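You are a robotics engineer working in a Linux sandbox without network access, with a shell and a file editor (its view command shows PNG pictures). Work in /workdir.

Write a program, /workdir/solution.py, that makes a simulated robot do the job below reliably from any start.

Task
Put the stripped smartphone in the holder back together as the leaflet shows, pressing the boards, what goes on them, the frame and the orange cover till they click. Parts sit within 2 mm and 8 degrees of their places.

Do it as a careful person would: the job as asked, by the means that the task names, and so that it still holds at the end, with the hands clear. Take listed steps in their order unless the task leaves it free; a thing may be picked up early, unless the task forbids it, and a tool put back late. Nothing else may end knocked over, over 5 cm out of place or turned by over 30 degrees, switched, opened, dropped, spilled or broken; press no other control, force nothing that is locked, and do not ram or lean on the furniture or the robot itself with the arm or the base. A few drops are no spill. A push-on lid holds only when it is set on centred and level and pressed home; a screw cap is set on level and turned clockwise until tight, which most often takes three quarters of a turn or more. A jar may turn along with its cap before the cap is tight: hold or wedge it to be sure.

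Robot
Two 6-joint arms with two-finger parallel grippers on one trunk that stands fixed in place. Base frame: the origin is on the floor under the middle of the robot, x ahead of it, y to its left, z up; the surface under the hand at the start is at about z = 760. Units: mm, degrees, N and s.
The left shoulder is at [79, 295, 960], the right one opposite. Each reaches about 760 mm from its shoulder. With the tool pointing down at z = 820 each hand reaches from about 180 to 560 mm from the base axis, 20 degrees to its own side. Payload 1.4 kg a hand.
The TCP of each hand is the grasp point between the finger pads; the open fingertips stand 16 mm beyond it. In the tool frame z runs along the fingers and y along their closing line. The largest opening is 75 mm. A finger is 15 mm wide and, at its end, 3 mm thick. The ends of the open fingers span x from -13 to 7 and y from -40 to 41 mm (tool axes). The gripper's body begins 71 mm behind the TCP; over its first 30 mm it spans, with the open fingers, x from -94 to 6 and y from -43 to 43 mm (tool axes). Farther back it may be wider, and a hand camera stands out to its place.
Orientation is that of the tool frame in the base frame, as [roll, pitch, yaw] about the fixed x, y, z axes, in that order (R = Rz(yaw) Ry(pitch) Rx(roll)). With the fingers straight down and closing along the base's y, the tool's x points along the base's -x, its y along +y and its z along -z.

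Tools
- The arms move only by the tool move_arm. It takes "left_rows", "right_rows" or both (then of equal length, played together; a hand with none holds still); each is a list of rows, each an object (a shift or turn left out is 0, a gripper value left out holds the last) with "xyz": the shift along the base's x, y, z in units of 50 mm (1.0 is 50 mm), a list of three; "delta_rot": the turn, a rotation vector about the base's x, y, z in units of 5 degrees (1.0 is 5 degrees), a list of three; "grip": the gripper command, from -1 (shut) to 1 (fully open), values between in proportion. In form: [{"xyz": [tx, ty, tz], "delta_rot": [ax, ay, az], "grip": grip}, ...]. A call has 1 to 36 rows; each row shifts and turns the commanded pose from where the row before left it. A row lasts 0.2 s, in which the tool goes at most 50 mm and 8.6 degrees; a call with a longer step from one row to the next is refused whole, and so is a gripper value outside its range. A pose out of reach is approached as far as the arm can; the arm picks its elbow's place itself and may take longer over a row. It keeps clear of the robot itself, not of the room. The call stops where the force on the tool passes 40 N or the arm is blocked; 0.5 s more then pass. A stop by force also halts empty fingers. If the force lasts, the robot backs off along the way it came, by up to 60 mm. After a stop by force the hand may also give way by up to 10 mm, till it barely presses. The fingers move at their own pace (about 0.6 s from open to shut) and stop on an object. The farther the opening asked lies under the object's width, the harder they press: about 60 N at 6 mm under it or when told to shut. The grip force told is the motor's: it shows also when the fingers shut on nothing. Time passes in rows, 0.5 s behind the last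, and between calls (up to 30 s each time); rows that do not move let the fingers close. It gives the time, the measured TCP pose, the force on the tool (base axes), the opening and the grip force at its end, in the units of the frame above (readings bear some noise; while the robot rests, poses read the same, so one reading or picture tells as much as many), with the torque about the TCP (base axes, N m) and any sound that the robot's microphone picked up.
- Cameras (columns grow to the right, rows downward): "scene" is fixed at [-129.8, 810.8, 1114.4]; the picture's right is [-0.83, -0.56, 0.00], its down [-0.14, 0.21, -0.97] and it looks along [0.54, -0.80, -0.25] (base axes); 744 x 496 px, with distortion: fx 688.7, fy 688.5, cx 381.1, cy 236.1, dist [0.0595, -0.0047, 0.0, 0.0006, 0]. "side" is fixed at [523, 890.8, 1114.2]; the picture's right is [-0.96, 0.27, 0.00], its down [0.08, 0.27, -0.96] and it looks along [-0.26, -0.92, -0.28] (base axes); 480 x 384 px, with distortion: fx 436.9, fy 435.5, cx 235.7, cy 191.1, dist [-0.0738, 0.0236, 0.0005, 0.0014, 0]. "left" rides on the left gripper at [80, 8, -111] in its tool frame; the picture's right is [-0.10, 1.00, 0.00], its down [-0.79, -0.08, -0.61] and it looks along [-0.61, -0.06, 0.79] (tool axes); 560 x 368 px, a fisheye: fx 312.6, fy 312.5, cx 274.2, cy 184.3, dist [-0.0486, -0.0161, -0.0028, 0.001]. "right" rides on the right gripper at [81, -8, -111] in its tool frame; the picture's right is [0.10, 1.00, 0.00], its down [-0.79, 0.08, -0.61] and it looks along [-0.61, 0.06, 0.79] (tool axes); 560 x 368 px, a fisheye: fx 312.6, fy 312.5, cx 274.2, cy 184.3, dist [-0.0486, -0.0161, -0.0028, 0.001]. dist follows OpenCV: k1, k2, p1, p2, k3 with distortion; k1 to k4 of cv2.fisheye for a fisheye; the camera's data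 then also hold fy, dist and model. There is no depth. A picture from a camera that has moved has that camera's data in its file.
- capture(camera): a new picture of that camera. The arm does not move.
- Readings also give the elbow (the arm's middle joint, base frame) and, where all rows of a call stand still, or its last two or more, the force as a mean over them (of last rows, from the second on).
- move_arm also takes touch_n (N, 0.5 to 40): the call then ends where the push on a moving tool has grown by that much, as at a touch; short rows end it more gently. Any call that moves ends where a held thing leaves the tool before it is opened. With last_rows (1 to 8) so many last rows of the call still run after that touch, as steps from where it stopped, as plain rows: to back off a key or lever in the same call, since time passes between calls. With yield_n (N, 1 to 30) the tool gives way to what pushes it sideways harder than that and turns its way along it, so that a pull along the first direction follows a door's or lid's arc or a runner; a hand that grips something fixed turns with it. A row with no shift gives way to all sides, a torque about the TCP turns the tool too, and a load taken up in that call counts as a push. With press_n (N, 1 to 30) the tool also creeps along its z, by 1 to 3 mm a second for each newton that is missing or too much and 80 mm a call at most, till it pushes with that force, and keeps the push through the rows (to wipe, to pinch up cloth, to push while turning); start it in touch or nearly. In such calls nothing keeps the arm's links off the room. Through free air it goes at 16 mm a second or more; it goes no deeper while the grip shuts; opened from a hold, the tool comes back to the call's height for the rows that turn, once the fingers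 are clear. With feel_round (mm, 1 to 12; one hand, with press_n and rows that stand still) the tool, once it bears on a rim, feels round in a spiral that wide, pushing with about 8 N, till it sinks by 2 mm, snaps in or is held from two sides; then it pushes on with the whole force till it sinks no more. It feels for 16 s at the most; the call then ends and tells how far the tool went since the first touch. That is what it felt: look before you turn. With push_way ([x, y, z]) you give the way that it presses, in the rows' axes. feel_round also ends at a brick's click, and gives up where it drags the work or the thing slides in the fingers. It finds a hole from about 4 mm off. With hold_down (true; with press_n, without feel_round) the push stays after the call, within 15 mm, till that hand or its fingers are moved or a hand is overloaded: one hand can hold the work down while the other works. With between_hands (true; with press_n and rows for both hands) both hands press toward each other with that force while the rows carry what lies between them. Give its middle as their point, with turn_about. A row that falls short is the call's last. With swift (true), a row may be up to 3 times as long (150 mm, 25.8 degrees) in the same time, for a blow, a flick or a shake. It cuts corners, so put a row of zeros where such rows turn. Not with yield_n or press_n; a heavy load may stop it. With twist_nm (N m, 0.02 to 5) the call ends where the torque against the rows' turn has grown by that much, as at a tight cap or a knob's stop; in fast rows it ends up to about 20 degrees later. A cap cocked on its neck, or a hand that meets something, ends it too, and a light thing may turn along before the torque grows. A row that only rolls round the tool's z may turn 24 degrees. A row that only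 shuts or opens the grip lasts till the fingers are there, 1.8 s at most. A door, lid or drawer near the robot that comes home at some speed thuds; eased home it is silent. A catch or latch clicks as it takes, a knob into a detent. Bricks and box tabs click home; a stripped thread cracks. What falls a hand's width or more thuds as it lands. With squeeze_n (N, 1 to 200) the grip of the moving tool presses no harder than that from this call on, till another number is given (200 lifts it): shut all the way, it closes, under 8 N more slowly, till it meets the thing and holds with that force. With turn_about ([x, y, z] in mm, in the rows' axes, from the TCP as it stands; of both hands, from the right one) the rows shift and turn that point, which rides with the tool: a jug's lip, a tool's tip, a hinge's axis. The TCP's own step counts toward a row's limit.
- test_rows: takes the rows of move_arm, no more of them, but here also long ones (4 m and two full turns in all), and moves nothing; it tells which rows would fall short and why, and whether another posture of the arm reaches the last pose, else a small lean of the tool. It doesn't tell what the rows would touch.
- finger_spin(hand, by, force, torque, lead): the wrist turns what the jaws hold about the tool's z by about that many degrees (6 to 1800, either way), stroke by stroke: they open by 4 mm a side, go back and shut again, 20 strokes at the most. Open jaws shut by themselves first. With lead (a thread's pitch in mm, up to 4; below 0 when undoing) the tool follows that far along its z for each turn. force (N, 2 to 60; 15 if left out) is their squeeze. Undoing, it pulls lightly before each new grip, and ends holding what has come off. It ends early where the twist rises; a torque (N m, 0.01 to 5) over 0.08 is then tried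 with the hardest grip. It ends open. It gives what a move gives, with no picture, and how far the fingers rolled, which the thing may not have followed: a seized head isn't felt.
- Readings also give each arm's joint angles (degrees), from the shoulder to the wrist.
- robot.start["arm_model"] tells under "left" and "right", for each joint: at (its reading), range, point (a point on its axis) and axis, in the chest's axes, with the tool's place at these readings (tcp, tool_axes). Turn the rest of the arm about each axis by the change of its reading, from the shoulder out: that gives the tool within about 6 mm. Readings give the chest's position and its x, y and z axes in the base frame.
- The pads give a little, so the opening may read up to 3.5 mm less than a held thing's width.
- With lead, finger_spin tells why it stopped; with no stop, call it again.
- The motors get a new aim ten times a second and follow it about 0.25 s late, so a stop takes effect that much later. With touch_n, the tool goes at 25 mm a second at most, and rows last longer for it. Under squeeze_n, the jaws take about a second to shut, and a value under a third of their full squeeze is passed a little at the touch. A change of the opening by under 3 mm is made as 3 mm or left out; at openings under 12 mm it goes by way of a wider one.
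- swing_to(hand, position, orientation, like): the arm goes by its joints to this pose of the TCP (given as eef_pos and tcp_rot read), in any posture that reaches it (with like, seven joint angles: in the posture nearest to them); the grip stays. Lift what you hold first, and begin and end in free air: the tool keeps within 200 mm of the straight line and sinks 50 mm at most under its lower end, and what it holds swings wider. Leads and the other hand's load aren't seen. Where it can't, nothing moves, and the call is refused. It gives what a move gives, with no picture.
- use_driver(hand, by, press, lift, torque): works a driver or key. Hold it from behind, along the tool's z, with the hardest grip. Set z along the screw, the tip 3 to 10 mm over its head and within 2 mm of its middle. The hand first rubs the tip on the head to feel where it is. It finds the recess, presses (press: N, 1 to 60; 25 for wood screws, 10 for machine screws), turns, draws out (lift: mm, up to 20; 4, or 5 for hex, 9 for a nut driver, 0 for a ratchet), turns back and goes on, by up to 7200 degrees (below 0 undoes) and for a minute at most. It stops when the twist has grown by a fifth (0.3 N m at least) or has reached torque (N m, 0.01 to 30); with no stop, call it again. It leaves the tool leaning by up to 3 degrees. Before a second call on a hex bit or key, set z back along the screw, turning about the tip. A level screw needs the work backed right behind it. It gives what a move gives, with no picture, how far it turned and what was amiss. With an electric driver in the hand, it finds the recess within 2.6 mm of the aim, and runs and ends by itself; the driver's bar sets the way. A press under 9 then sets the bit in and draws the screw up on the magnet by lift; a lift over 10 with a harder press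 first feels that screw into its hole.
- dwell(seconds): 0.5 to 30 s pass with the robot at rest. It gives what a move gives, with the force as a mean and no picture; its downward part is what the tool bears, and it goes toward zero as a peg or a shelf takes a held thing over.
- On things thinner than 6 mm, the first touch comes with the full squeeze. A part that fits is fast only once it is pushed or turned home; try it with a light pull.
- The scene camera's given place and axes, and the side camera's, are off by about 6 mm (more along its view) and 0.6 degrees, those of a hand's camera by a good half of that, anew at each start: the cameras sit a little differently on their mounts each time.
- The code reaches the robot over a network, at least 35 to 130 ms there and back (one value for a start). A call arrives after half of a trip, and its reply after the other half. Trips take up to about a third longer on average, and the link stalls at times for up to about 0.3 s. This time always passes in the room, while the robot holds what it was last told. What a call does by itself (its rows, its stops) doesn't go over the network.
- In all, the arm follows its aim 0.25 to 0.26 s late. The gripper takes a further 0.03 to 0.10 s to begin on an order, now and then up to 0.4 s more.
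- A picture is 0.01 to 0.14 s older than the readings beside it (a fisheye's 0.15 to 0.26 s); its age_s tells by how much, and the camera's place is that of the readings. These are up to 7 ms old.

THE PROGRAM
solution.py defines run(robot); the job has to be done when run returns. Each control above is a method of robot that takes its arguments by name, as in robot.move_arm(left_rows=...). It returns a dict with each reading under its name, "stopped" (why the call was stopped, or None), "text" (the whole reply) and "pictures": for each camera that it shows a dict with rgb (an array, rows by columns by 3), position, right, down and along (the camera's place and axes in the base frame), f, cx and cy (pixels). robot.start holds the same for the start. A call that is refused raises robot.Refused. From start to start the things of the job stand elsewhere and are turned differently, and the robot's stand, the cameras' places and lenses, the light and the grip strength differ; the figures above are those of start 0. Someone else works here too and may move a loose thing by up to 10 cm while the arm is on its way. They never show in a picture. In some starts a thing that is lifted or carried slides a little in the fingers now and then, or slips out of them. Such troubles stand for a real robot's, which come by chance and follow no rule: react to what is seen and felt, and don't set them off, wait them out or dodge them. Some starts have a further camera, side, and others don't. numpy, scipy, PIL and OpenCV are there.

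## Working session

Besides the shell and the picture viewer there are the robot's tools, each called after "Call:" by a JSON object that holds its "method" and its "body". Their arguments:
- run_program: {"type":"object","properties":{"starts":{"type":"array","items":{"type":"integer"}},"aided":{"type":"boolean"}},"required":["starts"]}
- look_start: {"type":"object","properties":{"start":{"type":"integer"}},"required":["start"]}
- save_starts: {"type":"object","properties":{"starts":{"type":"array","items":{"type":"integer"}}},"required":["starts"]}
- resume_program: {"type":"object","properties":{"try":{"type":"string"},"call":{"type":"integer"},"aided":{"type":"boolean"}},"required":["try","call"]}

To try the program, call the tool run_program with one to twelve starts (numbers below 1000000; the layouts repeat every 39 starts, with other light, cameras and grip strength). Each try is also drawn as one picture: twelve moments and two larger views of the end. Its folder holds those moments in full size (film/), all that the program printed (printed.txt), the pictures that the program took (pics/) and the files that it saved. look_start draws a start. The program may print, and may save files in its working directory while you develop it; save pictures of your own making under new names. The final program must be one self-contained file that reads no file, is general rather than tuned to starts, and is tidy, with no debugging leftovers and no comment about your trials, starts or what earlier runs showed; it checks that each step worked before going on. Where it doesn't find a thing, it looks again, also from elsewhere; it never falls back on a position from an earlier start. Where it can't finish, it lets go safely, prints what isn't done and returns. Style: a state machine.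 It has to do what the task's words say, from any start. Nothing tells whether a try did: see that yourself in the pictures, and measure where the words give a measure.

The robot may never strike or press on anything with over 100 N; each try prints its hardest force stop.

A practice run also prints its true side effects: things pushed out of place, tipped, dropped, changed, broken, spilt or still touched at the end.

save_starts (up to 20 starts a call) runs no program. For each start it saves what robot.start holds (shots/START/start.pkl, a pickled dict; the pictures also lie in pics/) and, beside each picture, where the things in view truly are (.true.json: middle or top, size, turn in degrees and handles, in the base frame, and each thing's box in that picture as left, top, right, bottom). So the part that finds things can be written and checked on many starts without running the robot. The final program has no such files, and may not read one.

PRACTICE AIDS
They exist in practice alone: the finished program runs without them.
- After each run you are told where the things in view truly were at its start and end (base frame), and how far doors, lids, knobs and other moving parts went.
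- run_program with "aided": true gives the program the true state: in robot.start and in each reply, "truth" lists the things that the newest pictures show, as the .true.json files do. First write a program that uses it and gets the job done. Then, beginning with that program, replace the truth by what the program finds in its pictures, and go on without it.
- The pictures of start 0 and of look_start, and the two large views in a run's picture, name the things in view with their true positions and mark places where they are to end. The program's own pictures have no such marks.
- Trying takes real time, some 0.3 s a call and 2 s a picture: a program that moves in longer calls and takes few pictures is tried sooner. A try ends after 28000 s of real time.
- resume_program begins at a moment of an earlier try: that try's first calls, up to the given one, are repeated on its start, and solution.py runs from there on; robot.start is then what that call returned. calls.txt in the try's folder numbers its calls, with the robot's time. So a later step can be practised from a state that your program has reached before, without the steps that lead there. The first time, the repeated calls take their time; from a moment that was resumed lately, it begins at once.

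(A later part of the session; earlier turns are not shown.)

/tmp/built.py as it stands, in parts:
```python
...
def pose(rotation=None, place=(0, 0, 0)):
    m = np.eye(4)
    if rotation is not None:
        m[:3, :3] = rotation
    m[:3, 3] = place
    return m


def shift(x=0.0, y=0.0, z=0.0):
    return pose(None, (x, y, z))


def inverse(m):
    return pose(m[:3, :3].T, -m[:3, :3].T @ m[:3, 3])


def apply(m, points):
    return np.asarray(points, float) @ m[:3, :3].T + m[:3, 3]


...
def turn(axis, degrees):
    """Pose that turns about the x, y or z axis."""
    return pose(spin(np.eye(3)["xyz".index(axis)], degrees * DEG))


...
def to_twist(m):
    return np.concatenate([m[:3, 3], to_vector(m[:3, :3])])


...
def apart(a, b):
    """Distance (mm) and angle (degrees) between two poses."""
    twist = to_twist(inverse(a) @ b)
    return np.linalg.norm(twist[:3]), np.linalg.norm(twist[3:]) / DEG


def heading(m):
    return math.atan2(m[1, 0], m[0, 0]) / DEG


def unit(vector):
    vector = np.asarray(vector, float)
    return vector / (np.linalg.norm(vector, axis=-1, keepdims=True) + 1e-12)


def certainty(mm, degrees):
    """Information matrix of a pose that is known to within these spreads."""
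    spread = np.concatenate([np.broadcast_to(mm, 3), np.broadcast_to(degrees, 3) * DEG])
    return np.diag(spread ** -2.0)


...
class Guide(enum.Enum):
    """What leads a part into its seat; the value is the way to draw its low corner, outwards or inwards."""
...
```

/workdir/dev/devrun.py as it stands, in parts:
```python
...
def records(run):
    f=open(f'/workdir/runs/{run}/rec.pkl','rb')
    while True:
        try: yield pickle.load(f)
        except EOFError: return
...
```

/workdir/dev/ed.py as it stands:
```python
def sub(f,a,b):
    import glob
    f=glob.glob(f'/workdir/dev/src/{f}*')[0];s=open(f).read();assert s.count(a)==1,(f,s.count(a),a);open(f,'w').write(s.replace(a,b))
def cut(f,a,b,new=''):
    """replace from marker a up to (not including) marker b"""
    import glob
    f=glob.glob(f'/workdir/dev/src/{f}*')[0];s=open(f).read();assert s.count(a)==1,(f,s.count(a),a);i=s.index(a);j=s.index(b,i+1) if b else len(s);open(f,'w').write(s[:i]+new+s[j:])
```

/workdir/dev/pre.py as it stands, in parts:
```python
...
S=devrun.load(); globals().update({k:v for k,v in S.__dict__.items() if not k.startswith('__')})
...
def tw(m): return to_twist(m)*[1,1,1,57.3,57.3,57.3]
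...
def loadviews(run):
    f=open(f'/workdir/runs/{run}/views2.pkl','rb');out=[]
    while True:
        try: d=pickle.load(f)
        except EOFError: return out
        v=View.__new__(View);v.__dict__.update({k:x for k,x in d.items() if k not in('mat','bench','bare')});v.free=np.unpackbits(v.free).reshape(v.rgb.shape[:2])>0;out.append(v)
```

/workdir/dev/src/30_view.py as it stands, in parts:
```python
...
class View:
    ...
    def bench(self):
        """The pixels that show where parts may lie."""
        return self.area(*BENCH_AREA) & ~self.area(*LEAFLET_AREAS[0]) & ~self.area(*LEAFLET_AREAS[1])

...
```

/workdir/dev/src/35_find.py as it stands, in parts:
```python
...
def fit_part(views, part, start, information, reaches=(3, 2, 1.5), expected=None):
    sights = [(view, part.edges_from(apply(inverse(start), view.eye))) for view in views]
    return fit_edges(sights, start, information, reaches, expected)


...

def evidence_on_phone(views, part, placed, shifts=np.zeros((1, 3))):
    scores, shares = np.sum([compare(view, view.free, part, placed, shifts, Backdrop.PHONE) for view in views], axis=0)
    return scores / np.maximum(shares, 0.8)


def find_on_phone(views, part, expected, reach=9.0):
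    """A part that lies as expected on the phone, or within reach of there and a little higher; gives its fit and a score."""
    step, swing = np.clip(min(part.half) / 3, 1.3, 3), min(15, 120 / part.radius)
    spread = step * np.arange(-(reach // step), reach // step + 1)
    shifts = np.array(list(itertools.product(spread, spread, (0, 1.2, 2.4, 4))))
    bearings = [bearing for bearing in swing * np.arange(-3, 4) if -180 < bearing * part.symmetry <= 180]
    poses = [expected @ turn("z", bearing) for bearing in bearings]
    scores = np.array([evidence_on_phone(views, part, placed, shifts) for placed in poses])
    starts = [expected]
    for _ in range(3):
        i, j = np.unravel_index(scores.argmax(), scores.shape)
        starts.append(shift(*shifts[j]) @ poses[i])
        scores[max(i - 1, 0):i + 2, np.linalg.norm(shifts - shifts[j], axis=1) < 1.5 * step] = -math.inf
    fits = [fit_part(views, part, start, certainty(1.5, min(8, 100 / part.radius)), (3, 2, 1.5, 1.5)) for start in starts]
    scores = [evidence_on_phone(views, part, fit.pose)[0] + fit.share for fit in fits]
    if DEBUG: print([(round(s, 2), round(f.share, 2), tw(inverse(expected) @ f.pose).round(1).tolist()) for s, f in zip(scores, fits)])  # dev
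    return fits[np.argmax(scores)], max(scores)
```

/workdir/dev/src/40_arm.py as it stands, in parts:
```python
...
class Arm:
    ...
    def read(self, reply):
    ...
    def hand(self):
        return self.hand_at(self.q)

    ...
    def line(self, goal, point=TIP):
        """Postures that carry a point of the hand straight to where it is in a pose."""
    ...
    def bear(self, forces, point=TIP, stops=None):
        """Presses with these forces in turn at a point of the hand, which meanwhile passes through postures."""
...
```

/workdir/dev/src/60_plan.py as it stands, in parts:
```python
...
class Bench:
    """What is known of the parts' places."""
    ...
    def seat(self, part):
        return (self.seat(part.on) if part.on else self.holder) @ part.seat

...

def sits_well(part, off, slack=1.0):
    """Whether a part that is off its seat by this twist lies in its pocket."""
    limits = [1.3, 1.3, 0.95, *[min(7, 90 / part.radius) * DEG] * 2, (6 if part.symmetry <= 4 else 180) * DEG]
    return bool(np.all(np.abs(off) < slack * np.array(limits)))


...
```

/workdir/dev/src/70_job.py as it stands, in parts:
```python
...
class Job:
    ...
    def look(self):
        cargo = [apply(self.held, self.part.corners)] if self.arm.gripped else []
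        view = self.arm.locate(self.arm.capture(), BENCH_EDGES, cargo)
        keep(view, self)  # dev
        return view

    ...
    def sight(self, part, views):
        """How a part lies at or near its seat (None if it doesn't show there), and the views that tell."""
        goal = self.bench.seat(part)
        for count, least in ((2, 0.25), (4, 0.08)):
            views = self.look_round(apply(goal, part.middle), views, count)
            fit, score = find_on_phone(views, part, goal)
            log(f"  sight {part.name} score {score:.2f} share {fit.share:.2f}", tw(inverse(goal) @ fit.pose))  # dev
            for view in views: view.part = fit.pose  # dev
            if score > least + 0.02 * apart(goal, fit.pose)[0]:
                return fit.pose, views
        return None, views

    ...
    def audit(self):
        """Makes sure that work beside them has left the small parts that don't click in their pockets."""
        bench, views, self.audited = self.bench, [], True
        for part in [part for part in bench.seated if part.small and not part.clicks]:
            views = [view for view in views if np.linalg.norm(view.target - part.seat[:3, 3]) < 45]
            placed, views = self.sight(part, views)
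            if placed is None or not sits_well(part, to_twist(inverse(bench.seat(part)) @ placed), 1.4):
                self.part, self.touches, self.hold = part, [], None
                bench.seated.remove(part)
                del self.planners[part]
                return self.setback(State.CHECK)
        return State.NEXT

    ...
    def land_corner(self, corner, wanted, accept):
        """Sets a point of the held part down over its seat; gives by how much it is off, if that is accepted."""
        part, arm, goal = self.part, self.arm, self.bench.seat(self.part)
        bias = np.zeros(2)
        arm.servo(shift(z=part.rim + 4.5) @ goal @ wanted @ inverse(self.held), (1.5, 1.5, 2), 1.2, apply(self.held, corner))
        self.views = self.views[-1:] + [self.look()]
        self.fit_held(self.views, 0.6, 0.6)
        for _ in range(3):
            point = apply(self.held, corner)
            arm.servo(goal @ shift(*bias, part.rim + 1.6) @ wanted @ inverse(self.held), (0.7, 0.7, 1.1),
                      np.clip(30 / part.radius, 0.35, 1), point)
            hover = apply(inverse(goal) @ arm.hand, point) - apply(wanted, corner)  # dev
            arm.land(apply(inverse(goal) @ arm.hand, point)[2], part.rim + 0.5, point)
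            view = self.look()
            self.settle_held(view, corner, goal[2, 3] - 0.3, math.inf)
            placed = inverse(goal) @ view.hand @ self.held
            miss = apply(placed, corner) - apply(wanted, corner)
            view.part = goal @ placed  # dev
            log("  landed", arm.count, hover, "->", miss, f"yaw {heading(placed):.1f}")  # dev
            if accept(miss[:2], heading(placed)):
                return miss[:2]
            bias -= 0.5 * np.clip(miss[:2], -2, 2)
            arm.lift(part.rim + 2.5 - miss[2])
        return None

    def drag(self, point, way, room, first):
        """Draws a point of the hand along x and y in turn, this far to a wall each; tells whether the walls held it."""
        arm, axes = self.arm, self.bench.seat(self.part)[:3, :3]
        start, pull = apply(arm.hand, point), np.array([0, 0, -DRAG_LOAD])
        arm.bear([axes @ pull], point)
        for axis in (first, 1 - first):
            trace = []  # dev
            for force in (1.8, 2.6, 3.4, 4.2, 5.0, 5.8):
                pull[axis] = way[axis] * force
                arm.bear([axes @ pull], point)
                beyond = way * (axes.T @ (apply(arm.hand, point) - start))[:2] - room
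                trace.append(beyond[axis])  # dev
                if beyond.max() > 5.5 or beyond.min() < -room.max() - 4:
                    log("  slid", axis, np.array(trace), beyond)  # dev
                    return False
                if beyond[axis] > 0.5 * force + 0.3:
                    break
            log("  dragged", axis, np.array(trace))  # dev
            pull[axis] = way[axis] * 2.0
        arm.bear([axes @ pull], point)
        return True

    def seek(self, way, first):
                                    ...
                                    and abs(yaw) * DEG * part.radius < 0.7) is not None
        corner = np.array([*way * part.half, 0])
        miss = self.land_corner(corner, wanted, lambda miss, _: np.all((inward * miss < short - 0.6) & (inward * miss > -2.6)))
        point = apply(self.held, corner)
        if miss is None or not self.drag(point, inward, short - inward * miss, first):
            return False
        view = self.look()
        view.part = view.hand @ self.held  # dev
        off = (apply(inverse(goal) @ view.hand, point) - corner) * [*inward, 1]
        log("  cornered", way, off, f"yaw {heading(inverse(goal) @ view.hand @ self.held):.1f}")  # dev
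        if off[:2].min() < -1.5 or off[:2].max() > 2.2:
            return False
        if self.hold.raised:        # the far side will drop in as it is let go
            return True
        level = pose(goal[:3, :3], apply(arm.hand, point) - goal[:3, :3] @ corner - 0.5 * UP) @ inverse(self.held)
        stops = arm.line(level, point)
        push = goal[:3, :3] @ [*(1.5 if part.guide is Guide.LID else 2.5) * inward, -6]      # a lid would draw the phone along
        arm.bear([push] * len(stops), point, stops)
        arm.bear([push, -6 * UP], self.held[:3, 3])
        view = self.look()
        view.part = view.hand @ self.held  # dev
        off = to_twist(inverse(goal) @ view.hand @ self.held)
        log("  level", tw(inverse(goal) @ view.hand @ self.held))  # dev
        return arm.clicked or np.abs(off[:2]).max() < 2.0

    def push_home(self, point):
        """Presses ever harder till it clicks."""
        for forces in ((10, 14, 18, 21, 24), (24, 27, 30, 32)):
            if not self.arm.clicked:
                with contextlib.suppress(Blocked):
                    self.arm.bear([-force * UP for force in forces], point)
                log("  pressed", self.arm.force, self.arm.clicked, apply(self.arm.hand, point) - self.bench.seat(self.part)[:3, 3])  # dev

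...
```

```bash
cd /workdir/dev; cat > e3.py <<'E'
from ed import *
cut('35','''def find_on_phone(''','','''def find_on_phone(views, part, expected, reach=9.0):
    """A part that lies as expected on the phone, or within reach of there and a little higher; gives its pose and a score."""
    step, swing = np.clip(min(part.half) / 3, 1.3, 3), min(15, 120 / part.radius)
    spread = step * np.arange(-(reach // step), reach // step + 1)
    shifts = np.array(list(itertools.product(spread, spread, (0, 1.2, 2.4, 4))))
    bearings = [bearing for bearing in swing * np.arange(-3, 4) if -180 < bearing * part.symmetry <= 180]
    poses = [expected @ turn("z", bearing) for bearing in bearings]
    scores = np.array([evidence_on_phone(views, part, placed, shifts) for placed in poses])
    starts = [expected]
    for _ in range(3):
        i, j = np.unravel_index(scores.argmax(), scores.shape)
        starts.append(shift(*shifts[j]) @ poses[i])
        scores[max(i - 1, 0):i + 2, np.linalg.norm(shifts - shifts[j], axis=1) < 1.5 * step] = -math.inf
    fits = [fit_part(views, part, start, certainty(1.5, min(8, 100 / part.radius)), (3, 2, 1.5, 1.5)) for start in starts]
    fits.append(fit_part(views, part, expected, certainty((0.3, 0.3, 0.05), (0.1, 0.1, min(2, 15 / part.radius))), (2, 1.5, 1.5)))
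    scores = np.array([evidence_on_phone(views, part, fit.pose)[0] + fit.share for fit in fits])
    favoured = scores[-1] + (0.22 if part.small else 0.08) * (not part.clicks) > scores.max()      # a free fit always matches a little better
    log("  fits", scores, tw(inverse(expected) @ fits[scores.argmax()].pose))  # dev
    return fits[-1 if favoured else scores.argmax()].pose, scores.max()
''')
sub('70','''            fit, score = find_on_phone(views, part, goal)
            log(f"  sight {part.name} score {score:.2f} share {fit.share:.2f}", tw(inverse(goal) @ fit.pose))  # dev
            for view in views: view.part = fit.pose  # dev
            if score > least + 0.02 * apart(goal, fit.pose)[0]:
                return fit.pose, views
''','''            placed, score = find_on_phone(views, part, goal)
            log(f"  sight {part.name} score {score:.2f}", tw(inverse(goal) @ placed))  # dev
            for view in views: view.part = placed  # dev
            if score > least + 0.02 * apart(goal, placed)[0]:
                return placed, views
''')
sub('70','to_twist(inverse(bench.seat(part)) @ placed), 1.4)','to_twist(inverse(bench.seat(part)) @ placed))')
sub('60','def sits_well(part, off, slack=1.0):','def sits_well(part, off):')
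sub('60','''    limits = [1.3, 1.3, 0.95,''','''    limits = [1.3, 1.3, 0.9,''')
sub('60','return bool(np.all(np.abs(off) < slack * np.array(limits)))','return bool(np.all(np.abs(off) < limits))')
# seek: wider along a shallow sight
sub('70','''        if off[:2].min() < -1.5 or off[:2].max() > 2.2:
            return False''','''        if np.any(off[:2] < -1.5 * blur(view, goal[:3, 3])) or np.any(off[:2] > 2.2 * blur(view, goal[:3, 3])):
            return False''')
sub('70','return arm.clicked or np.abs(off[:2]).max() < 2.0','return arm.clicked or np.all(np.abs(off[:2]) < 2.0 * blur(view, goal[:3, 3]))')
sub('35','''def evidence_on_phone(''','''def blur(view, point):
    """How much less surely a view tells a point's x and y than a steep one does."""
    sight = unit(view.eye - point)
    return 1 + max(0.0, 0.7 / sight[2] - 1) * np.abs(unit(sight[:2]))


def evidence_on_phone(''')
E
python e3.py; python build.py; for r in 174 178 180 192; do echo "--- $r"; grep -A14 -E "== INSERT (head|self|earp|vibr)" ../runs/029_start$r/log.txt | grep -E "INSERT|landed|cornered|level|opened|check|slid" | sed 's/ cpu [0-9]*//; s/  */ /g; s/\[ /[/g' | cut -c1-130 | head -34; done
```

```text
unused: []
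undefined: []
2468 lines; longest 142
--- 174
== INSERT headphone module t 89.3
 landed 3 [0.24 0.08 4.13] -> [0.79 0.55 -0.3 ] yaw 0.5
 cornered [-1. 1.] [0.75 -0.8 -0.68] yaw 0.7
 level [-0.88 0.58 -1.02 -0.65 0.1 0.24]
 opened 3.2 0.0 [0.4 -0.09 0.19] {'snap': 0, 'pop': 0}
 check share 0.42 like 0.65 [0.31 0.11 -0.12 0.09 -1.17 -2.78]
== INSERT selfie camera t 155.0
 landed 2 [0.43 -0.19 4.31] -> [1.96 0.28 -0.13] yaw -0.5
 landed 2 [-1.45 0.53 3.89] -> [-0.29 0.42 0.17] yaw -0.5
 slid 0 [-1.2 0.95 7.24] [7.24 2.59]
 landed 6 [0.2 0.18 4.11] -> [1.35 -1.34 0. ] yaw 0.5
 cornered [1. -1.] [3.24 0.18 -0.63] yaw 0.6
 landed 2 [0.32 0.57 2.85] -> [-0.62 -0.17 1.07] yaw 0.6
== INSERT selfie camera t 292.0
 landed 3 [-0.15 0.67 3.07] -> [0.48 2.2 -0.04] yaw 0.6
 landed 2 [-0.84 -1.49 3.61] -> [-0.85 0.09 0.28] yaw 0.5
 cornered [-1. 1.] [0.35 -0.86 -0.01] yaw 0.5
 level [-0.52 1.13 -0.39 -0.51 -0.21 0.09]
 opened 2.7 0.0 [1.38 -0.28 1.25] {'snap': 0, 'pop': 0}
 check share 0.59 like 0.44 [2.08 0.42 0.02 0.91 3.29 1.14]
== INSERT earpiece t 412.7
 landed 7 [0.57 -0.54 4.71] -> [3.28 -0.6 2.67] yaw 0.6
 landed 3 [-0.57 -0.39 4.75] -> [3.16 0.43 2.47] yaw 0.7
 landed 9 [-2.46 0.49 2.25] -> [-1.26 2.06 0.18] yaw 0.4
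 landed 7 [-0.12 0.1 2.7 ] -> [0.94 -0.55 0.52] yaw -0.5
 cornered [-1. -1.] [-0.76 -0.25 0.19] yaw -0.7
 level [-1.05 0.23 0.15 1.53 -0.25 0.3 ]
 opened 2.65 0.1 [-0.4 -0.71 2.1 ] {'snap': 0, 'pop': 0}
 check share 0.51 like 0.55 [2.4 0.1 0.66 1.21 -0.46 -1.31]
== INSERT earpiece t 630.2
 landed 3 [-0.51 0.65 4.33] -> [-0.15 0.96 0.87] yaw -0.4
 cornered [1. 1.] [1.49 0.28 0.19] yaw 0.2
 level [1.81 0.46 -0.42 -1.03 0.62 0.02]
 opened 2.65 0.1 [0.21 -0.78 0.27] {'snap': 0, 'pop': 0}
--- 178
== INSERT headphone module t 362.1
 landed 3 [-0.6 0.23 2.92] -> [2.06 -0.75 1.11] yaw 0.4
 cornered [-1. 1.] [-0.81 -0.49 0.02] yaw 0.6
 level [2.28 -0.11 -0.88 -0.45 -0.26 0.15]
 landed 2 [0.37 -0.48 4.22] -> [2.2 -1.7 1.49] yaw -0.3
 cornered [-1. -1.] [0.26 2.21 0.42] yaw -0.8
 landed 2 [0.02 -0.04 3.13] -> [1.13 -0.67 1.48] yaw 0.4
== INSERT headphone module t 519.1
 landed 7 [-0.7 -0.28 3.17] -> [-0.23 -0.16 -0.3 ] yaw 0.4
 cornered [-1. 1.] [-1.4 -0.93 -0.68] yaw 0.4
 level [1.28 -0.17 0.52 -0.4 -0.14 -0.08]
 opened 2.9 0.0 [0.49 -0. -0. ] {'snap': 0, 'pop': 0}
 check share 0.40 like 0.41 [0.47 -0.37 0.66 -1.18 8.09 1.59]
== INSERT selfie camera t 638.9
 landed 6 [-0.12 -0.44 3.43] -> [2.52 1.28 2.99] yaw -0.9
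 cornered [-1. -1.] [1.19 0.48 0.21] yaw -0.5
 level [1.5 0.08 -0.69 1.02 -0.02 0.2 ]
 opened 2.8 0.1 [0.8 0.6 0.2] {'snap': 0, 'pop': 0}
 check share 0.42 like 0.42 [-0.11 -0.6 2.77 -7.02 0.07 -1.85]
== INSERT earpiece t 735.5
 landed 2 [-0.03 0.22 2.65] -> [-0.22 0.01 0.59] yaw 0.1
 cornered [-1. 1.] [-0.41 0.2 -0.19] yaw 0.3
 level [0.59 0.43 0. -0.91 0.2 0.18]
 opened 2.55 0.1 [-0.2 -0.5 0.39] {'snap': 0, 'pop': 0}
 check share 0.57 like 0.50 [-0.48 0.07 -0.23 1.04 0.23 2.89]
== INSERT vibration motor t 808.1
 landed 4 [-0.18 -0.44 3.35] -> [1.88 0.62 0.96] yaw 0.5
 cornered [-1. 1.] [0.05 0.25 -0.03] yaw 0.9
 level [0.11 0.61 0.13 -0.87 -0.87 -0.08]
 opened 2.85 0.1 [-1.39 -0.97 0. ] {'snap': 0, 'pop': 0}
 check share 0.87 like 0.69 [0.62 0.54 0.28 -0.13 -0.8 -0. ]
--- 180
== INSERT headphone module t 405.5
 landed 2 [0.42 0.24 2.89] -> [0.32 0.76 0.24] yaw -0.3
 cornered [1. 1.] [0.9 -1.44 0.16] yaw -0.2
 level [1.52 -0.87 1.32 -1.19 0.7 -0.21]
 opened 2.9 0.1 [0.01 -0.3 0. ] {'snap': 0, 'pop': 0}
 check share 0.67 like 0.58 [1.02 -1.62 1.4 -9.5 -1.84 -0.14]
== INSERT selfie camera t 481.1
 landed 2 [0.49 0.14 3.49] -> [2.67 0.51 0.58] yaw -0.3
 landed 2 [-1.54 -0.39 4.49] -> [-0.49 0.43 0.7 ] yaw -0.5
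 cornered [1. 1.] [1. -1.08 0.45] yaw -0.5
 level [1.53 -0.43 1.62 -0.82 0.78 -0.17]
 opened 2.6 0.1 [0.1 0. 0.1] {'snap': 0, 'pop': 0}
 check share 0.86 like 0.52 [0.8 -0.98 1.49 -12.38 0.53 2.9 ]
== INSERT earpiece t 584.1
 landed 2 [0.31 0.09 3.35] -> [-0.85 0.28 0.55] yaw -0.3
 cornered [1. 1.] [1.4 0.12 0.16] yaw -0.2
 level [1.3 0.23 -0.51 -1.43 0.81 0.3 ]
 opened 2.65 0.1 [0.11 -0. 0. ] {'snap': 0, 'pop': 0}
 check share 0.65 like 0.36 [0.73 0.31 0.42 -1.12 0.16 0.41]
== INSERT vibration motor t 680.1
 landed 3 [0.18 -0.26 3.67] -> [0.6 -0.86 -0.3 ] yaw 0.5
 slid 0 [-0.61 0.51 1.38 9.28] [9.28 -4.25]
 landed 2 [0.05 -0.08 2.75] -> [-1.44 1.1 -0.3 ] yaw -0.8
 cornered [-1. -1.] [0.59 -2.21 -0.45] yaw -0.9
 landed 9 [0.59 -0.05 4.74] -> [0.81 0.65 -0.3 ] yaw -0.5
== INSERT vibration motor t 926.0
 landed 10 [1.26 -2.29 4.62] -> [1.45 -4.45 5.18] yaw -0.9
 landed 6 [-0.46 1.44 3.37] -> [0.56 0.48 4.38] yaw -0.5
 slid 0 [-0.73 -0.44 0.28 0.51 1.64 7.67] [7.67 0.06]
 landed 10 [1.04 0.12 3.36] -> [-0.46 -1.34 0.69] yaw 0.4
 cornered [-1. 1.] [0.29 0.82 -0.74] yaw 0.3
 level [-0.43 1.17 -0.42 -1.4 -0.42 -0.12]
 opened 2.75 0.1 [0.19 0.29 -0.19] {'snap': 0, 'pop': 0}
 check share 0.91 like 0.65 [-0.62 0.77 0.25 -1.15 1.65 0. ]
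--- 192
== INSERT headphone module t 137.2
 landed 3 [-0.51 -0.06 3.83] -> [0.69 -0.63 1.03] yaw 0.6
 cornered [-1. 1.] [-1.19 -0.35 0.35] yaw 0.6
 level [2.02 0.01 -0.09 -1.1 -0.09 0.24]
 landed 5 [0.03 -0.65 2.76] -> [-0.23 -0.95 0.99] yaw -0.5
 cornered [-1. -1.] [0.31 -0.04 0.58] yaw -0.9
 level [1.69 -0.52 0.09 0.62 -0.92 0.32]
 opened 2.9 0.1 [0.92 -0.7 -1.24] {'snap': 0, 'pop': 0}
== INSERT selfie camera t 248.3
 landed 8 [0.69 0.27 4.01] -> [3.11 -0.49 1.81] yaw 0.7
 landed 5 [-0.34 0.4 4.73] -> [2.45 -0.19 2.31] yaw 0.8
 cornered [-1. 1.] [0.37 -0.06 0.09] yaw 0.7
 level [1.89 0.2 -0.62 -0.9 -0.55 0.27]
 opened 2.7 0.0 [0.87 -0.59 1.27] {'snap': 0, 'pop': 0}
 check share 0.47 like 0.25 [-0.46 0.47 1.42 1.89 7.8 2.02]
== INSERT earpiece t 542.0
 landed 8 [0.76 -0.32 5.13] -> [3.25 -0.28 2.9 ] yaw 0.6
 landed 10 [-2.24 0.67 2.8 ] -> [-1.79 1. 1.83] yaw 0.4
 cornered [-1. 1.] [-0.28 -0.7 1.82] yaw 0.5
 level [-0.36 0.89 0.94 -0.95 0.51 -0.08]
 opened 2.35 0.1 [0.2 0.09 0.61] {'snap': 0, 'pop': 0}
 check share 0.55 like 0.56 [-1.35 -0.68 1.86 -3.97 4.4 -1.43]
== INSERT vibration motor t 661.0
 landed 7 [0.07 0.29 4.06] -> [2.07 0.76 0.4 ] yaw 0.3
 cornered [-1. 1.] [-1.74 0.33 -0.23] yaw 0.7
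 landed 1 [0.17 -0.42 3.83] -> [-1.39 -1.79 0.21] yaw -0.6
 cornered [-1. -1.] [-0.46 -0.18 -0.28] yaw -0.7
 level [0.6 -0.08 0.09 0.74 0.37 -0.07]
 opened 2.95 0.0 [1.17 0.62 2.03] {'snap': 0, 'pop': 0}
```

```bash
cd /workdir/dev; cat > t_u.py <<'E'
from pre import *
import glob
S.log=lambda *a:0
B=Bench();R=[]
for d in sorted(glob.glob('/workdir/runs/'+sys.argv[1])):
    run=d.split('/')[-1]
    try: V=loadviews(run)
    except Exception as e: continue
    for p in B.parts:
        if p.clicks: continue
        W=[v for v in V if v.tag[1]==p.name];g=B.seat(p)
        for i in range(1,len(W)-1):
            a=W[i-1]
            if W[i].held is None and a.held is not None and np.linalg.norm((a.hand@a.held-g)[:2,3])<8:
                off=tw(inverse(g)@a.hand@a.held);s=unit(a.eye-g[:3,3]);h=unit(s[:2]);u=off[2]*np.linalg.norm(s[:2])-(off[:2]@h)*s[2];side=off[0]*h[1]-off[1]*h[0]
                f,sc=find_on_phone(W[i:i+2],p,g);o=to_twist(inverse(g)@f)
                R.append((np.degrees(np.arcsin(s[2])),u,side,p.name[:4],run[1:3]+run[-4:],off[:3],'ok' if sits_well(p,o) else tw(inverse(g)@f).round(1)))
for lo,hi in((0,36),(36,48),(48,90)):
    X=[r for r in R if lo<r[0]<=hi];print('elev',lo,hi,'u ok',np.sort([r[1] for r in X if isinstance(r[6],str)]).round(1),'side ok',np.sort([abs(r[2]) for r in X if isinstance(r[6],str)]).round(1)[-8:])
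    for r in sorted(X,key=lambda r:r[1]):
        if not isinstance(r[6],str): print(f'    u {r[1]:.2f} side {r[2]:.2f}',*r[3:])
E
time python t_u.py '02[4-9]*'
```

```text
elev 0 36 u ok [-0.4 -0.4 -0.3 -0.2 -0.1 -0.1 -0.1 -0.   0.1  0.2  0.2  0.2  0.3  0.3  0.3  0.6  0.8  0.9  1. ] side ok [0.6 0.7 0.7 0.7 0.7 1.  1.1 1.5]
    u -0.03 side -0.02 self 29t178 [ 1.5   0.08 -0.69] [ 1.7  1.5  2.4  0.6 -0.3  1.6]
    u 0.21 side 0.35 self 29t192 [ 1.89  0.2  -0.62] [ 4.5 -3.9  2.5  1.4  0.8 -0.8]
    u 0.34 side -0.17 self 26art3 [ 0.31 -0.14  0.22] [  2.4   0.3   1.4   1.3 -15.8   0.7]
    u 0.68 side 0.85 earp 29t192 [-0.36  0.89  0.94] [-1.2 -0.8  1.8 -5.   4.6 -1.2]
    u 0.76 side -0.40 head 29t192 [ 1.69 -0.52  0.09] [  0.5   0.1   1.3  -0.8 -15.8  -1.5]
    u 2.32 side -0.45 head 26art3 [ 0.2  -0.44  2.42] [  1.7  -0.    1.2   1.4 -17.    0.6]
    u 3.14 side -1.68 vibr 24art5 [ 2.91 -1.4   2.04] [  1.   -1.3   1.8 -20.9  -5.4   0.1]
    u 3.82 side -3.61 earp 24art1 [ 5.1  -3.81  2.05] [ 3.7 -3.8  2.3  0.9  0.2  0.1]
    u 5.14 side -1.43 batt 29t186 [-0.57 -1.4   5.61] [ 7.7 -0.8  3.4  0.5  2.3 -0.2]
elev 36 48 u ok [-1.2 -0.1 -0.1 -0.   0.   0.3  0.5  0.6  1.   1.   1.1  1.2] side ok [0.5 0.5 0.6 0.7 0.7 0.9 0.9 1. ]
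    u 2.01 side -2.87 head 24rt23 [2.77 1.23 1.82] [-0.2  2.5  1.2 10.3  0.3 -1.5]
elev 48 90 u ok [-0.8 -0.6 -0.6 -0.6 -0.5 -0.5 -0.5 -0.5 -0.5 -0.4 -0.4 -0.4 -0.3 -0.3 -0.3 -0.3 -0.3 -0.2 -0.2 -0.2 -0.1 -0.1 -0.1 -0.  -0.   0.   0.   0.1  0.1  0.1  0.1  0.1  0.2  0.2  0.2  0.3  0.3  0.3  0.3
  0.4  0.4  0.4  0.4  0.4  0.5  0.5  0.5  0.5  0.6  0.6  0.6  0.6  0.6  0.7  0.7  0.7  0.7  0.7  0.7  0.8  0.8  0.8  0.8  0.8  0.8  0.8  0.9  0.9  0.9  0.9  0.9  1.   1.   1.   1.   1.1  1.1  1.1
  1.2  1.2  1.3  1.5] side ok [1.  1.  1.1 1.1 1.4 1.5 1.5 1.8]
    u -0.17 side 0.39 earp 29t162 [ 0.07  0.39 -0.38] [ 3.  -2.6  2.4 -1.7 -1.3  1.2]
    u -0.05 side -1.68 head 27t141 [ 1.71  0.81 -1.65] [ 1.1  0.4  1.6  1.3 12.2  0.7]
    u 0.00 side -1.55 head 29t180 [ 1.52 -0.87  1.32] [ 1.  -1.6  1.4 -9.7 -1.9 -0.3]
    u 0.07 side -0.40 batt 29t170 [ 0.5  -0.97  1.86] [ 0.4 -1.2  1.5 -2.5  0.3  0.2]
    u 0.08 side 1.08 earp 29t174 [-1.05  0.23  0.15] [ 2.8 -0.3  1.4 -2.7 -5.4 -2. ]
    u 0.36 side 0.28 self 27t129 [-0.24  0.38  0.1 ] [ 4.  -0.9  2.7  0.7  0.3  0.1]
    u 0.44 side -1.23 head 29t178 [ 1.28 -0.17  0.52] [ 4.8 -0.   2.2 -0.4 26.   1.2]
    u 0.45 side 1.40 head 27t146 [-1.44 -0.14  1.39] [-0.7 -0.9  1.4 -9.6 -1.7 -0.9]
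    u 0.52 side -1.54 self 29t180 [ 1.53 -0.43  1.62] [  0.8  -1.    1.6 -13.    0.8   2.6]
    u 0.61 side -0.47 batt 29t194 [-0.38 -0.59  0.37] [ 0.8 -0.3  1.3  0.5 -2.7 -0.2]
    u 0.69 side 0.65 self 29t174 [-0.52  1.13 -0.39] [ 2.2 -1.4  3.  -0.3 -1.5  1. ]
    u 1.01 side -1.55 vibr 29t180 [-1.56 -0.84  0.54] [ 8.6  3.7  0.9 -5.7  1.8 -0. ]
    u 1.09 side -0.60 batt 27t117 [ 1.07  0.67 -0.24] [-1.7  1.3 -2.6  0.  -0.  -0.4]
    u 1.78 side -0.66 self 26rt15 [ 1.04 -0.81  1.54] [  0.7  -0.9   1.5 -12.2   0.2  -1.8]
    u 2.65 side -0.47 head 24art4 [-0.69 -1.61  2.2 ] [-0.4 -2.   2.1 -2.5 -4.2 -4.2]
    u 2.84 side 1.31 self 24rt23 [1.89 1.46 2.04] [ 1.   1.3  2.7 -0.5  0.4  0.6]
real	1m8.045s
user	0m36.444s
sys	0m25.967s
```

```bash
cd /workdir/dev; cat > t_dz.py <<'E'
import glob,re,sys,numpy as np
np.set_printoptions(precision=1,suppress=True,linewidth=200)
G={}
for d in sorted(glob.glob('/workdir/runs/'+sys.argv[1])):
    try: L=open(d+'/log.txt').read().split('== ')
    except: continue
    for a,b,c in zip(L,L[1:],L[2:]):
        if not a.startswith('INSERT') or not b.startswith('CHECK'): continue
        f=lambda k:[np.array(x.split(),float) for x in re.findall(k,a)]
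        co,le=f(r'cornered \[.*?\] \[(.*?)\]'),f(r'level \[(.*?)\]')
        if not co or not le: continue
        n=a.split()[1];pr=len(re.findall('pressed',a.split('level')[-1]))
        kind='loose' if n in('headphone','selfie','earpiece','vibration') else n if n in('battery',) else 'thin' if n in('sim','shield') else None
        if not kind: continue
        ok=c.startswith('NEXT') or (kind=='thin' and c.startswith('PRESS'))
        G.setdefault((kind,ok),[]).append((le[-1][2]-co[-1][2],le[-1][2],co[-1][:2].min(),d[-3:]))
for k in sorted(G):
    X=np.array([x[:3] for x in G[k]]);print(k,len(X))
    if k[1]: print('   dz',np.sort(X[:,0])[-12:],'z',np.sort(X[:,1])[-12:],'short',np.sort(X[:,2])[:12])
    else: print(X[np.argsort(X[:,0])].T)
E
python t_dz.py '02[4-9]*'
```

```text
('battery', False) 3
[[ 0.2  0.3  1.7]
 [-0.2  0.4  1.9]
 [-0.8  0.1 -1. ]]
('battery', True) 12
   dz [0.1 0.2 0.2 0.2 0.3 0.3 0.4 0.4 0.7 0.8 0.9 2.7] z [-0.   0.1  0.1  0.3  0.4  0.5  0.6  0.6  0.6  0.6  0.8  5.6] short [-1.5 -0.9  0.2  0.2  0.2  0.2  0.3  0.4  0.4  0.5  0.5  0.5]
('loose', False) 20
[[-0.9 -0.9 -0.7 -0.5 -0.4 -0.1 -0.   0.1  0.1  0.1  0.1  0.3  0.5  0.8  0.8  1.1  1.2  1.2  1.2  1.3]
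 [-0.7  0.9 -0.6  0.1 -0.4 -0.   0.1 -0.4 -0.4 -0.9 -1.  -1.6  2.4  0.2  0.5  1.5  1.3  1.6  0.5  1.4]
 [ 0.5 -0.7 -0.1 -0.  -0.9  0.2 -0.8 -0.1  0.1  0.3 -1.4  0.7 -0.2 -1.1  0.5 -1.4 -1.4 -1.1 -1.4 -1.4]]
('loose', True) 90
   dz [0.5 0.5 0.5 0.5 0.5 0.6 0.6 0.6 0.7 0.7 0.8 0.8] z [0.2 0.2 0.2 0.3 0.5 0.5 0.5 0.5 0.6 0.6 1.  1.3] short [-1.4 -1.4 -1.4 -1.3 -1.2 -1.2 -1.2 -1.1 -1.1 -1.  -1.  -1. ]
('thin', False) 4
[[ 0.5  0.7  0.8  1.2]
 [ 1.3  0.5  1.  -2.2]
 [-0.3 -1.  -1.   1.2]]
('thin', True) 51
   dz [0.9 0.9 0.9 0.9 0.9 0.9 0.9 1.  1.  1.  1.1 1.3] z [0.9 1.  1.  1.1 1.2 1.2 1.2 1.3 1.6 1.6 1.7 2.2] short [-1.4 -1.4 -1.4 -1.3 -1.3 -1.2 -1.2 -1.2 -1.2 -1.1 -1.1 -1.1]
```

```bash
cd /workdir/dev; cat > t_land.py <<'E'
from pre import *
import glob
B=Bench();PT={p.name:p for p in B.parts}
for d in sorted(glob.glob('/workdir/runs/'+sys.argv[1])):
    run=d.split('/')[-1];V={v.n:v for v in loadviews(run)};R=list(devrun.records(run));out=[]
    for n,v in V.items():
        if v.held is None or n<3 or R[n-1][0]!='move_arm': continue
        p=PT[v.tag[1]];a=v.tag[0]
        if not p.small or np.linalg.norm((v.hand@v.held-B.seat(p))[:2,3])>8: continue
        k=n-1
        while R[k][0]=='move_arm' and len(R[k][1].get(a+'_rows',[]))==2 and abs(50*R[k][1][a+'_rows'][0]['xyz'][2]+2)<.2: k-=1
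        if R[k][0]!='move_arm' or a+'_rows' not in R[k][1] or R[k-1][0]!='move_arm': continue
        dd=50*np.sum([x['xyz'] for x in R[k][1][a+'_rows']],0)
        if not(dd[2]<-5.5 and np.abs(dd[:2]).max()<.5): continue
        J=lambda r:np.array(r[a+'_joint angles'])[[0,1,3,4,5,6]]
        tip=lambda r:np.array(r[a+'_eef_pos'])+16*Rotation.from_euler('xyz',r[a+'_tcp_rot'],degrees=True).as_matrix()[:,2]
        r0,r1=R[k-1][2],R[n-1][2];out.append([J(r0)[2],np.degrees(np.arccos(-v.hand[2,2])),*(tip(r1)-tip(r0)),*(J(r1)-J(r0))[1:4]])
    X=np.array(out);print(run[-3:],len(X))
    for lo,hi in((0,45),(45,65),(65,130)):
        Y=X[(X[:,0]>lo)&(X[:,0]<=hi)]
        if len(Y): print('   elbow',lo,hi,len(Y),'mean',Y.mean(0),'sd',Y.std(0)[2:5])
E
python t_land.py '029_start1[7-9]*'
```

```text
170 10
   elbow 45 65 2 mean [60.9   9.94 -0.78 -0.36 -4.7   0.4   0.4  -0.55] sd [0.07 0.85 1.02]
   elbow 65 130 8 mean [74.67 10.95  0.21  0.26 -4.03  0.32  0.39 -0.84] sd [0.99 0.67 0.84]
174 30
   elbow 45 65 17 mean [59.21 26.33  0.45 -0.59 -3.29  0.31  0.27 -0.72] sd [0.82 0.95 0.94]
   elbow 65 130 13 mean [75.02 37.93  0.9  -0.31 -3.44  0.38  0.3  -0.98] sd [0.76 0.58 0.92]
178 24
   elbow 45 65 6 mean [55.17 30.84  0.17  0.14 -3.54  0.28  0.37 -0.77] sd [0.98 0.88 1.39]
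   elbow 65 130 18 mean [72.21 40.81  0.96  0.02 -2.45  0.23  0.37 -0.96] sd [1.05 0.99 1.36]
180 12
   elbow 0 45 1 mean [42.7  17.95 -0.17 -0.8  -5.1  -0.1   1.2  -1.4 ] sd [0. 0. 0.]
   elbow 45 65 4 mean [59.83 10.56 -0.21  0.21 -2.4   0.15  0.25 -0.37] sd [0.89 0.29 1.45]
   elbow 65 130 7 mean [80.71 12.97  0.3  -0.24 -3.38  0.33  0.29 -0.7 ] sd [1.05 0.46 0.8 ]
182 10
   elbow 45 65 2 mean [61.65  9.02 -0.17  0.3  -4.2  -0.    0.95 -1.1 ] sd [0.37 0.2  0.1 ]
   elbow 65 130 8 mean [77.85 10.21 -0.61  0.28 -3.48  0.3   0.3  -0.5 ] sd [0.4  0.79 0.74]
186 25
   elbow 0 45 1 mean [36.2  29.18  1.12 -0.43 -5.03 -0.4   2.1  -2.3 ] sd [0. 0. 0.]
   elbow 45 65 8 mean [59.1  38.    1.01 -0.51 -3.14  0.25  0.37 -1.  ] sd [0.59 0.73 1.1 ]
   elbow 65 130 16 mean [73.68 40.21  1.04 -0.2  -2.96  0.32  0.36 -1.04] sd [1.08 0.84 1.29]
192 29
   elbow 0 45 1 mean [35.9  29.68 -0.55 -0.11 -2.07 -0.7   1.9  -1.4 ] sd [0. 0. 0.]
   elbow 45 65 19 mean [54.12 43.36  0.59 -0.49 -2.63  0.2   0.35 -0.79] sd [0.97 1.   0.88]
   elbow 65 130 9 mean [73.79 45.43  1.28 -0.13 -3.01  0.41  0.16 -0.97] sd [0.95 1.25 1.02]
194 15
   elbow 45 65 2 mean [57.3  23.3  -0.21  0.01 -3.95  0.3   0.35 -0.6 ] sd [0.19 0.08 0.25]
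   elbow 65 130 13 mean [75.4  24.11 -0.6  -0.09 -4.22  0.32  0.45 -0.69] sd [0.91 0.76 0.55]
```

```bash
cd /workdir/dev; cat > e4.py <<'E'
from ed import *
sub('70','''        bias = np.zeros(2)
''','''        outward = (goal @ inverse(self.held))[:2, 2]
        bias = -3.5 * max(0.0, np.linalg.norm(outward) - 0.35) * unit(outward)      # a leaning hand lands farther out
''')
sub('70','for force in (1.8, 2.6, 3.4, 4.2, 5.0, 5.8):','for force in np.arange(1.8, 7.5, 0.8):')
cut('70','''        off = (apply(inverse(goal) @ view.hand, point) - corner)''','''    def push_home''','''        off, doubt = (apply(inverse(goal) @ view.hand, point) - corner) * [*inward, 1], blur(view, goal[:3, 3])
        log("  cornered", way, off, f"yaw {heading(inverse(goal) @ view.hand @ self.held):.1f}")  # dev
        if np.any(off[:2] < -1.5 * doubt) or np.any(off[:2] > 2.2 * doubt):
            return False
        if self.hold.raised:        # the far side will drop in as it is let go
            return True
        level = pose(goal[:3, :3], apply(arm.hand, point) - goal[:3, :3] @ corner - 0.5 * UP) @ inverse(self.held)
        stops = arm.line(level, point)
        pull = 1.5 if part.guide is Guide.LID else 2.5 + 1.2 * (off[:2] < -0.8)     # a lid would draw the phone along
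        push = goal[:3, :3] @ [*pull * inward, -6]
        arm.bear([push] * len(stops), point, stops)
        arm.bear([push, -6 * UP], self.held[:3, 3])
        view = self.look()
        view.part = view.hand @ self.held  # dev
        place = (inverse(goal) @ view.hand @ self.held)[:3, 3]
        log("  level", tw(inverse(goal) @ view.hand @ self.held))  # dev
        riding = place[2] - off[2] > (2.5 if part.clicks else 0.95)
        return arm.clicked or not riding and np.all(np.abs(place[:2]) < 2.0 * doubt)

''')
E
python e4.py; ./lg 029_start167 "PLAN link" 60 | cut -c1-170; echo; ./lg 029_start186 "PLAN link" 62 | cut -c1-170
```

```text
== PLAN link strip t 1291.5
 hold ('left', 0, 90, 0) -2.0 (0, 0) False
== PICK link strip t 1291.5
 spot 0.65 [0.04 0.39 0. 0. 0. 0. ]
 near share 0.85 like 0.26 [0.02 0.31 0. 0.01 -0. 0.1 ]
 near share 0.86 like 0.21 [0. -0.07 0. 0.01 0. -0.07]
 at grasp 10 [0.07 0.08 -0.73 0.21 -0.04 -0.06] [45.75 70.49 37.74 71.32 88.07 98.91]
 missed -7.0 11.5 None
== RECOVER link strip t 1317.8
== EXAMINE link strip t 1319.7
 not here [-114.1 -250.78 2.78]
== SURVEY link strip t 1331.7
 found rear cover 1.52 0.0 [40.8 -317.2 0. 0. 0. 169.35]
 found mid frame 1.44 0.0 [-10. 245.2 0. 0. 0. 0.67]
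 found link strip 0.30 -6.0 [109.76 288.92 -6. 0. 0. 159.33]
 found connector clip -0.28 -6.0 [-224.91 284.3 -6. 0. 0. 93.33]
== PLAN link strip t 1372.8
== EXAMINE link strip t 1372.8
 examined link strip 0.25 -6.0 [109.76 284.24 -6. 0. 0. 166. ]
== PLAN link strip t 1403.9
== EXAMINE link strip t 1403.9
 not here [108.19 281.87 -3.66]
== SURVEY link strip t 1412.1
 found rear cover 1.30 0.0 [42. -317.2 0. 0. 0. 170.02]
 found mid frame 1.30 0.0 [-10. 246. 0. 0. 0. 0.]
 found connector clip 1.15 6.8 [-96.88 -75.06 6.8 0. 0. -0.67]
 found link strip 0.31 -6.0 [107.8 295.64 -6. 0. 0. 159.33]
== PLAN link strip t 1448.5
== EXAMINE link strip t 1448.5
 examined link strip 0.25 -6.0 [109.48 287.74 -6. 0. 0. 165.33]
== PLAN link strip t 1479.7
SKIP link strip
== PLAN connector clip t 1484.5
 hold ('left', 0, -90, 0) -5.1 (0, 0) False
== PICK connector clip t 1484.5
 spot 0.94 [-0.45 -0.31 0. 0. 0. 2.29]
 near share 0.36 like 0.17 [0.9 1.15 0. -0. -0. -4.67]
 near share 0.29 like 0.10 [-0.36 -0.39 0. -0. -0. -0.1 ]
 at grasp 3 [1.13 1.04 -0.16 0.11 0.15 -0.25] [37.63 48.02 80.49 51.56 88.34 -54.41]
 missed -27.4 55.2 None
== RECOVER connector clip t 1508.9
== EXAMINE connector clip t 1510.7
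 examined connector clip 0.93 6.8 [-102.58 -74. 6.8 0. 0. 0.67]
== PLAN connector clip t 1521.4
 hold ('left', 1, 0, 1) -3.9 (0, 0) False
== PICK connector clip t 1521.4
 spot 1.2 [0.31 -0.3 -0.02 -0.08 -0.02 -1.14]
 near share 0.92 like 0.68 [0.05 0.03 -0. -0.31 0.06 -0.23]
 near share 0.90 like 0.58 [-0. -0.08 0. 0.6 0.06 -0.12]
 at grasp 3 [0.08 0.57 0.09 0.29 0.11 -0.28] [33.59 39. 96.11 32.9 96.26 34.2 ]
 held share 0.79 like 0.35 [0.08 0. 1.02 -0.09 -0.59 0.18]
 shut -1.5 out -0.07 1.0
== INSERT connector clip t 1540.5
 q [16.52 51.57 65.41 53.17 91.49 18.81]
 held share 0.75 like 0.71 [-0. 0.05 -0.01 -0.18 -0.48 -0.12]
 landed 2 [0.38 -0.06 1.43] -> [0.53 0.12 0.86] yaw 0.0
 pressed [3.2 -1.7 21.3] True [-1.5 0.28 -5.06]
 opened 2.8 0.0 [0.68 0.1 0.61] {'snap': 8, 'pop': 0}
== CHECK connector clip t 1561.0
== PLAN mid frame t 1561.0

== PLAN link strip t 1818.8
 hold ('left', 0, 90, -2) 3.1 (0, 0) False
== PICK link strip t 1818.8
 spot 0.8 [-1.01 0.17 0. 0. 0. 0. ]
 near share 0.80 like 0.36 [0.26 -0.26 -0. -0. 0. 0.04]
 near share 0.75 like 0.37 [0.07 -0.02 0. -0. -0. -0.07]
 at grasp 7 [0.11 -0.06 -0.64 0.14 -0.17 0.02] [-5.21 57.39 68.62 67.32 85.21 15.46]
 held share 0.80 like 0.19 [-0.22 0.02 1.4 0.63 -0.08 -0.59]
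 shut -1.4 out 1.95 2.7
== INSERT link strip t 1844.5
TROUBLE the part slipped out of the fingers stopped in row 1 (left hand): the held thing left the tool; the commanded pose is now the measured one
== RECOVER link strip t 1845.0
== EXAMINE link strip t 1846.8
 not here [-172.11 217.61 0. ]
== SURVEY link strip t 1856.2
 found mid frame 1.28 0.0 [-48.4 324.8 0. 0. 0. 103.35]
 found link strip 0.48 0.0 [-110.56 -300.28 0. 0. 0. 48.67]
 found connector clip 0.40 0.0 [-179.39 210.3 0. 0. 0. 15.32]
 found shield can 0.16 6.8 [-180.15 -231.66 6.8 0. 0. 156.71]
 found rear cover 0.00 -6.0 [113.2 182.4 -6. 0. 0. 3.32]
== PLAN link strip t 1887.2
 hold ('right', 0, -90, 2) -0.4 (0, 0) [-130. -80. 0. 0. -0. 120.01]
== PICK link strip t 1887.2
 spot 0.79 [5.91 -5.24 0. 0. 0. 10.36]
 near share 0.20 like 0.38 [-1.23 0.21 0. -0. 0. -1.32]
 near share 0.19 like 0.36 [1.18 -0.48 0. -0. -0. 0.52]
 at grasp 10 [-6.18 2.28 -4.52 -0.62 -0.65 0.28] [12.62 45.31 84.8 37.18 101.98 43.84]
 missed -7.0 8.7 None
== RECOVER link strip t 1949.3
== EXAMINE link strip t 1951.1
 examined link strip 0.48 0.0 [-162.92 -325.18 0. 0. 0. 36. ]
== EXAMINE link strip t 1968.1
 examined link strip 0.46 0.0 [-163.48 -327.6 0. 0. 0. 35.33]
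== PLAN link strip t 1982.4
 hold ('right', 0, 90, 0) 1.7 (0, 0) [-130. -140. 0. -0. 0. 60.]
== PICK link strip t 1982.4
 spot 0.79 [3.89 7.9 0.89 2.51 -0.1 -10.05]
 near share 0.17 like 0.26 [0.19 -0.27 0.03 -1.6 -0.04 0.91]
 near share 0.19 like 0.23 [0.38 -1.81 -0.03 -1.83 -0.02 1.5 ]
 at grasp 10 [0.9 0.93 -2.91 -0.62 0.68 -0.02] [20.12 49.48 81.67 62.17 96.79 -90.51]
 missed -7.0 46.2 None
== RECOVER link strip t 2013.8
== EXAMINE link strip t 2015.5
TROUBLE the right arm can't get to its goal None
SKIP link strip
== PLAN connector clip t 2023.2
== EXAMINE connector clip t 2023.2
 (bench share 0.33 132.15 call 1446 )
 not here [-179.39 210.3 1.8 ]
== SURVEY connector clip t 2040.4
 found mid frame 1.45 0.0 [-49.2 324. 0. 0. 0. 102.68]
 found link strip 0.97 -6.0 [-197.86 -220.14 -6. 0. 0. 122.02]
 found connector clip 0.29 0.0 [-179.22 210.51 0. 0. 0. 15.32]
 found shield can 0.04 -6.0 [-207.08 -241.87 -6. 0. 0. 33.35]
 found rear cover -0.01 -6.0 [114. 90.8 -6. 0. 0. -3.99]
== PLAN connector clip t 2071.9
== EXAMINE connector clip t 2071.9
 (bench share 0.35 139.07 call 1474 )
 not here [-179.22 210.51 1.8 ]
== FINISH None t 2110.8
END t 2117.9.27 setbacks {'shield can': 6, 'wide camera': 1, 'battery': 2, 'link strip': 6, 'connector clip': 3}
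```

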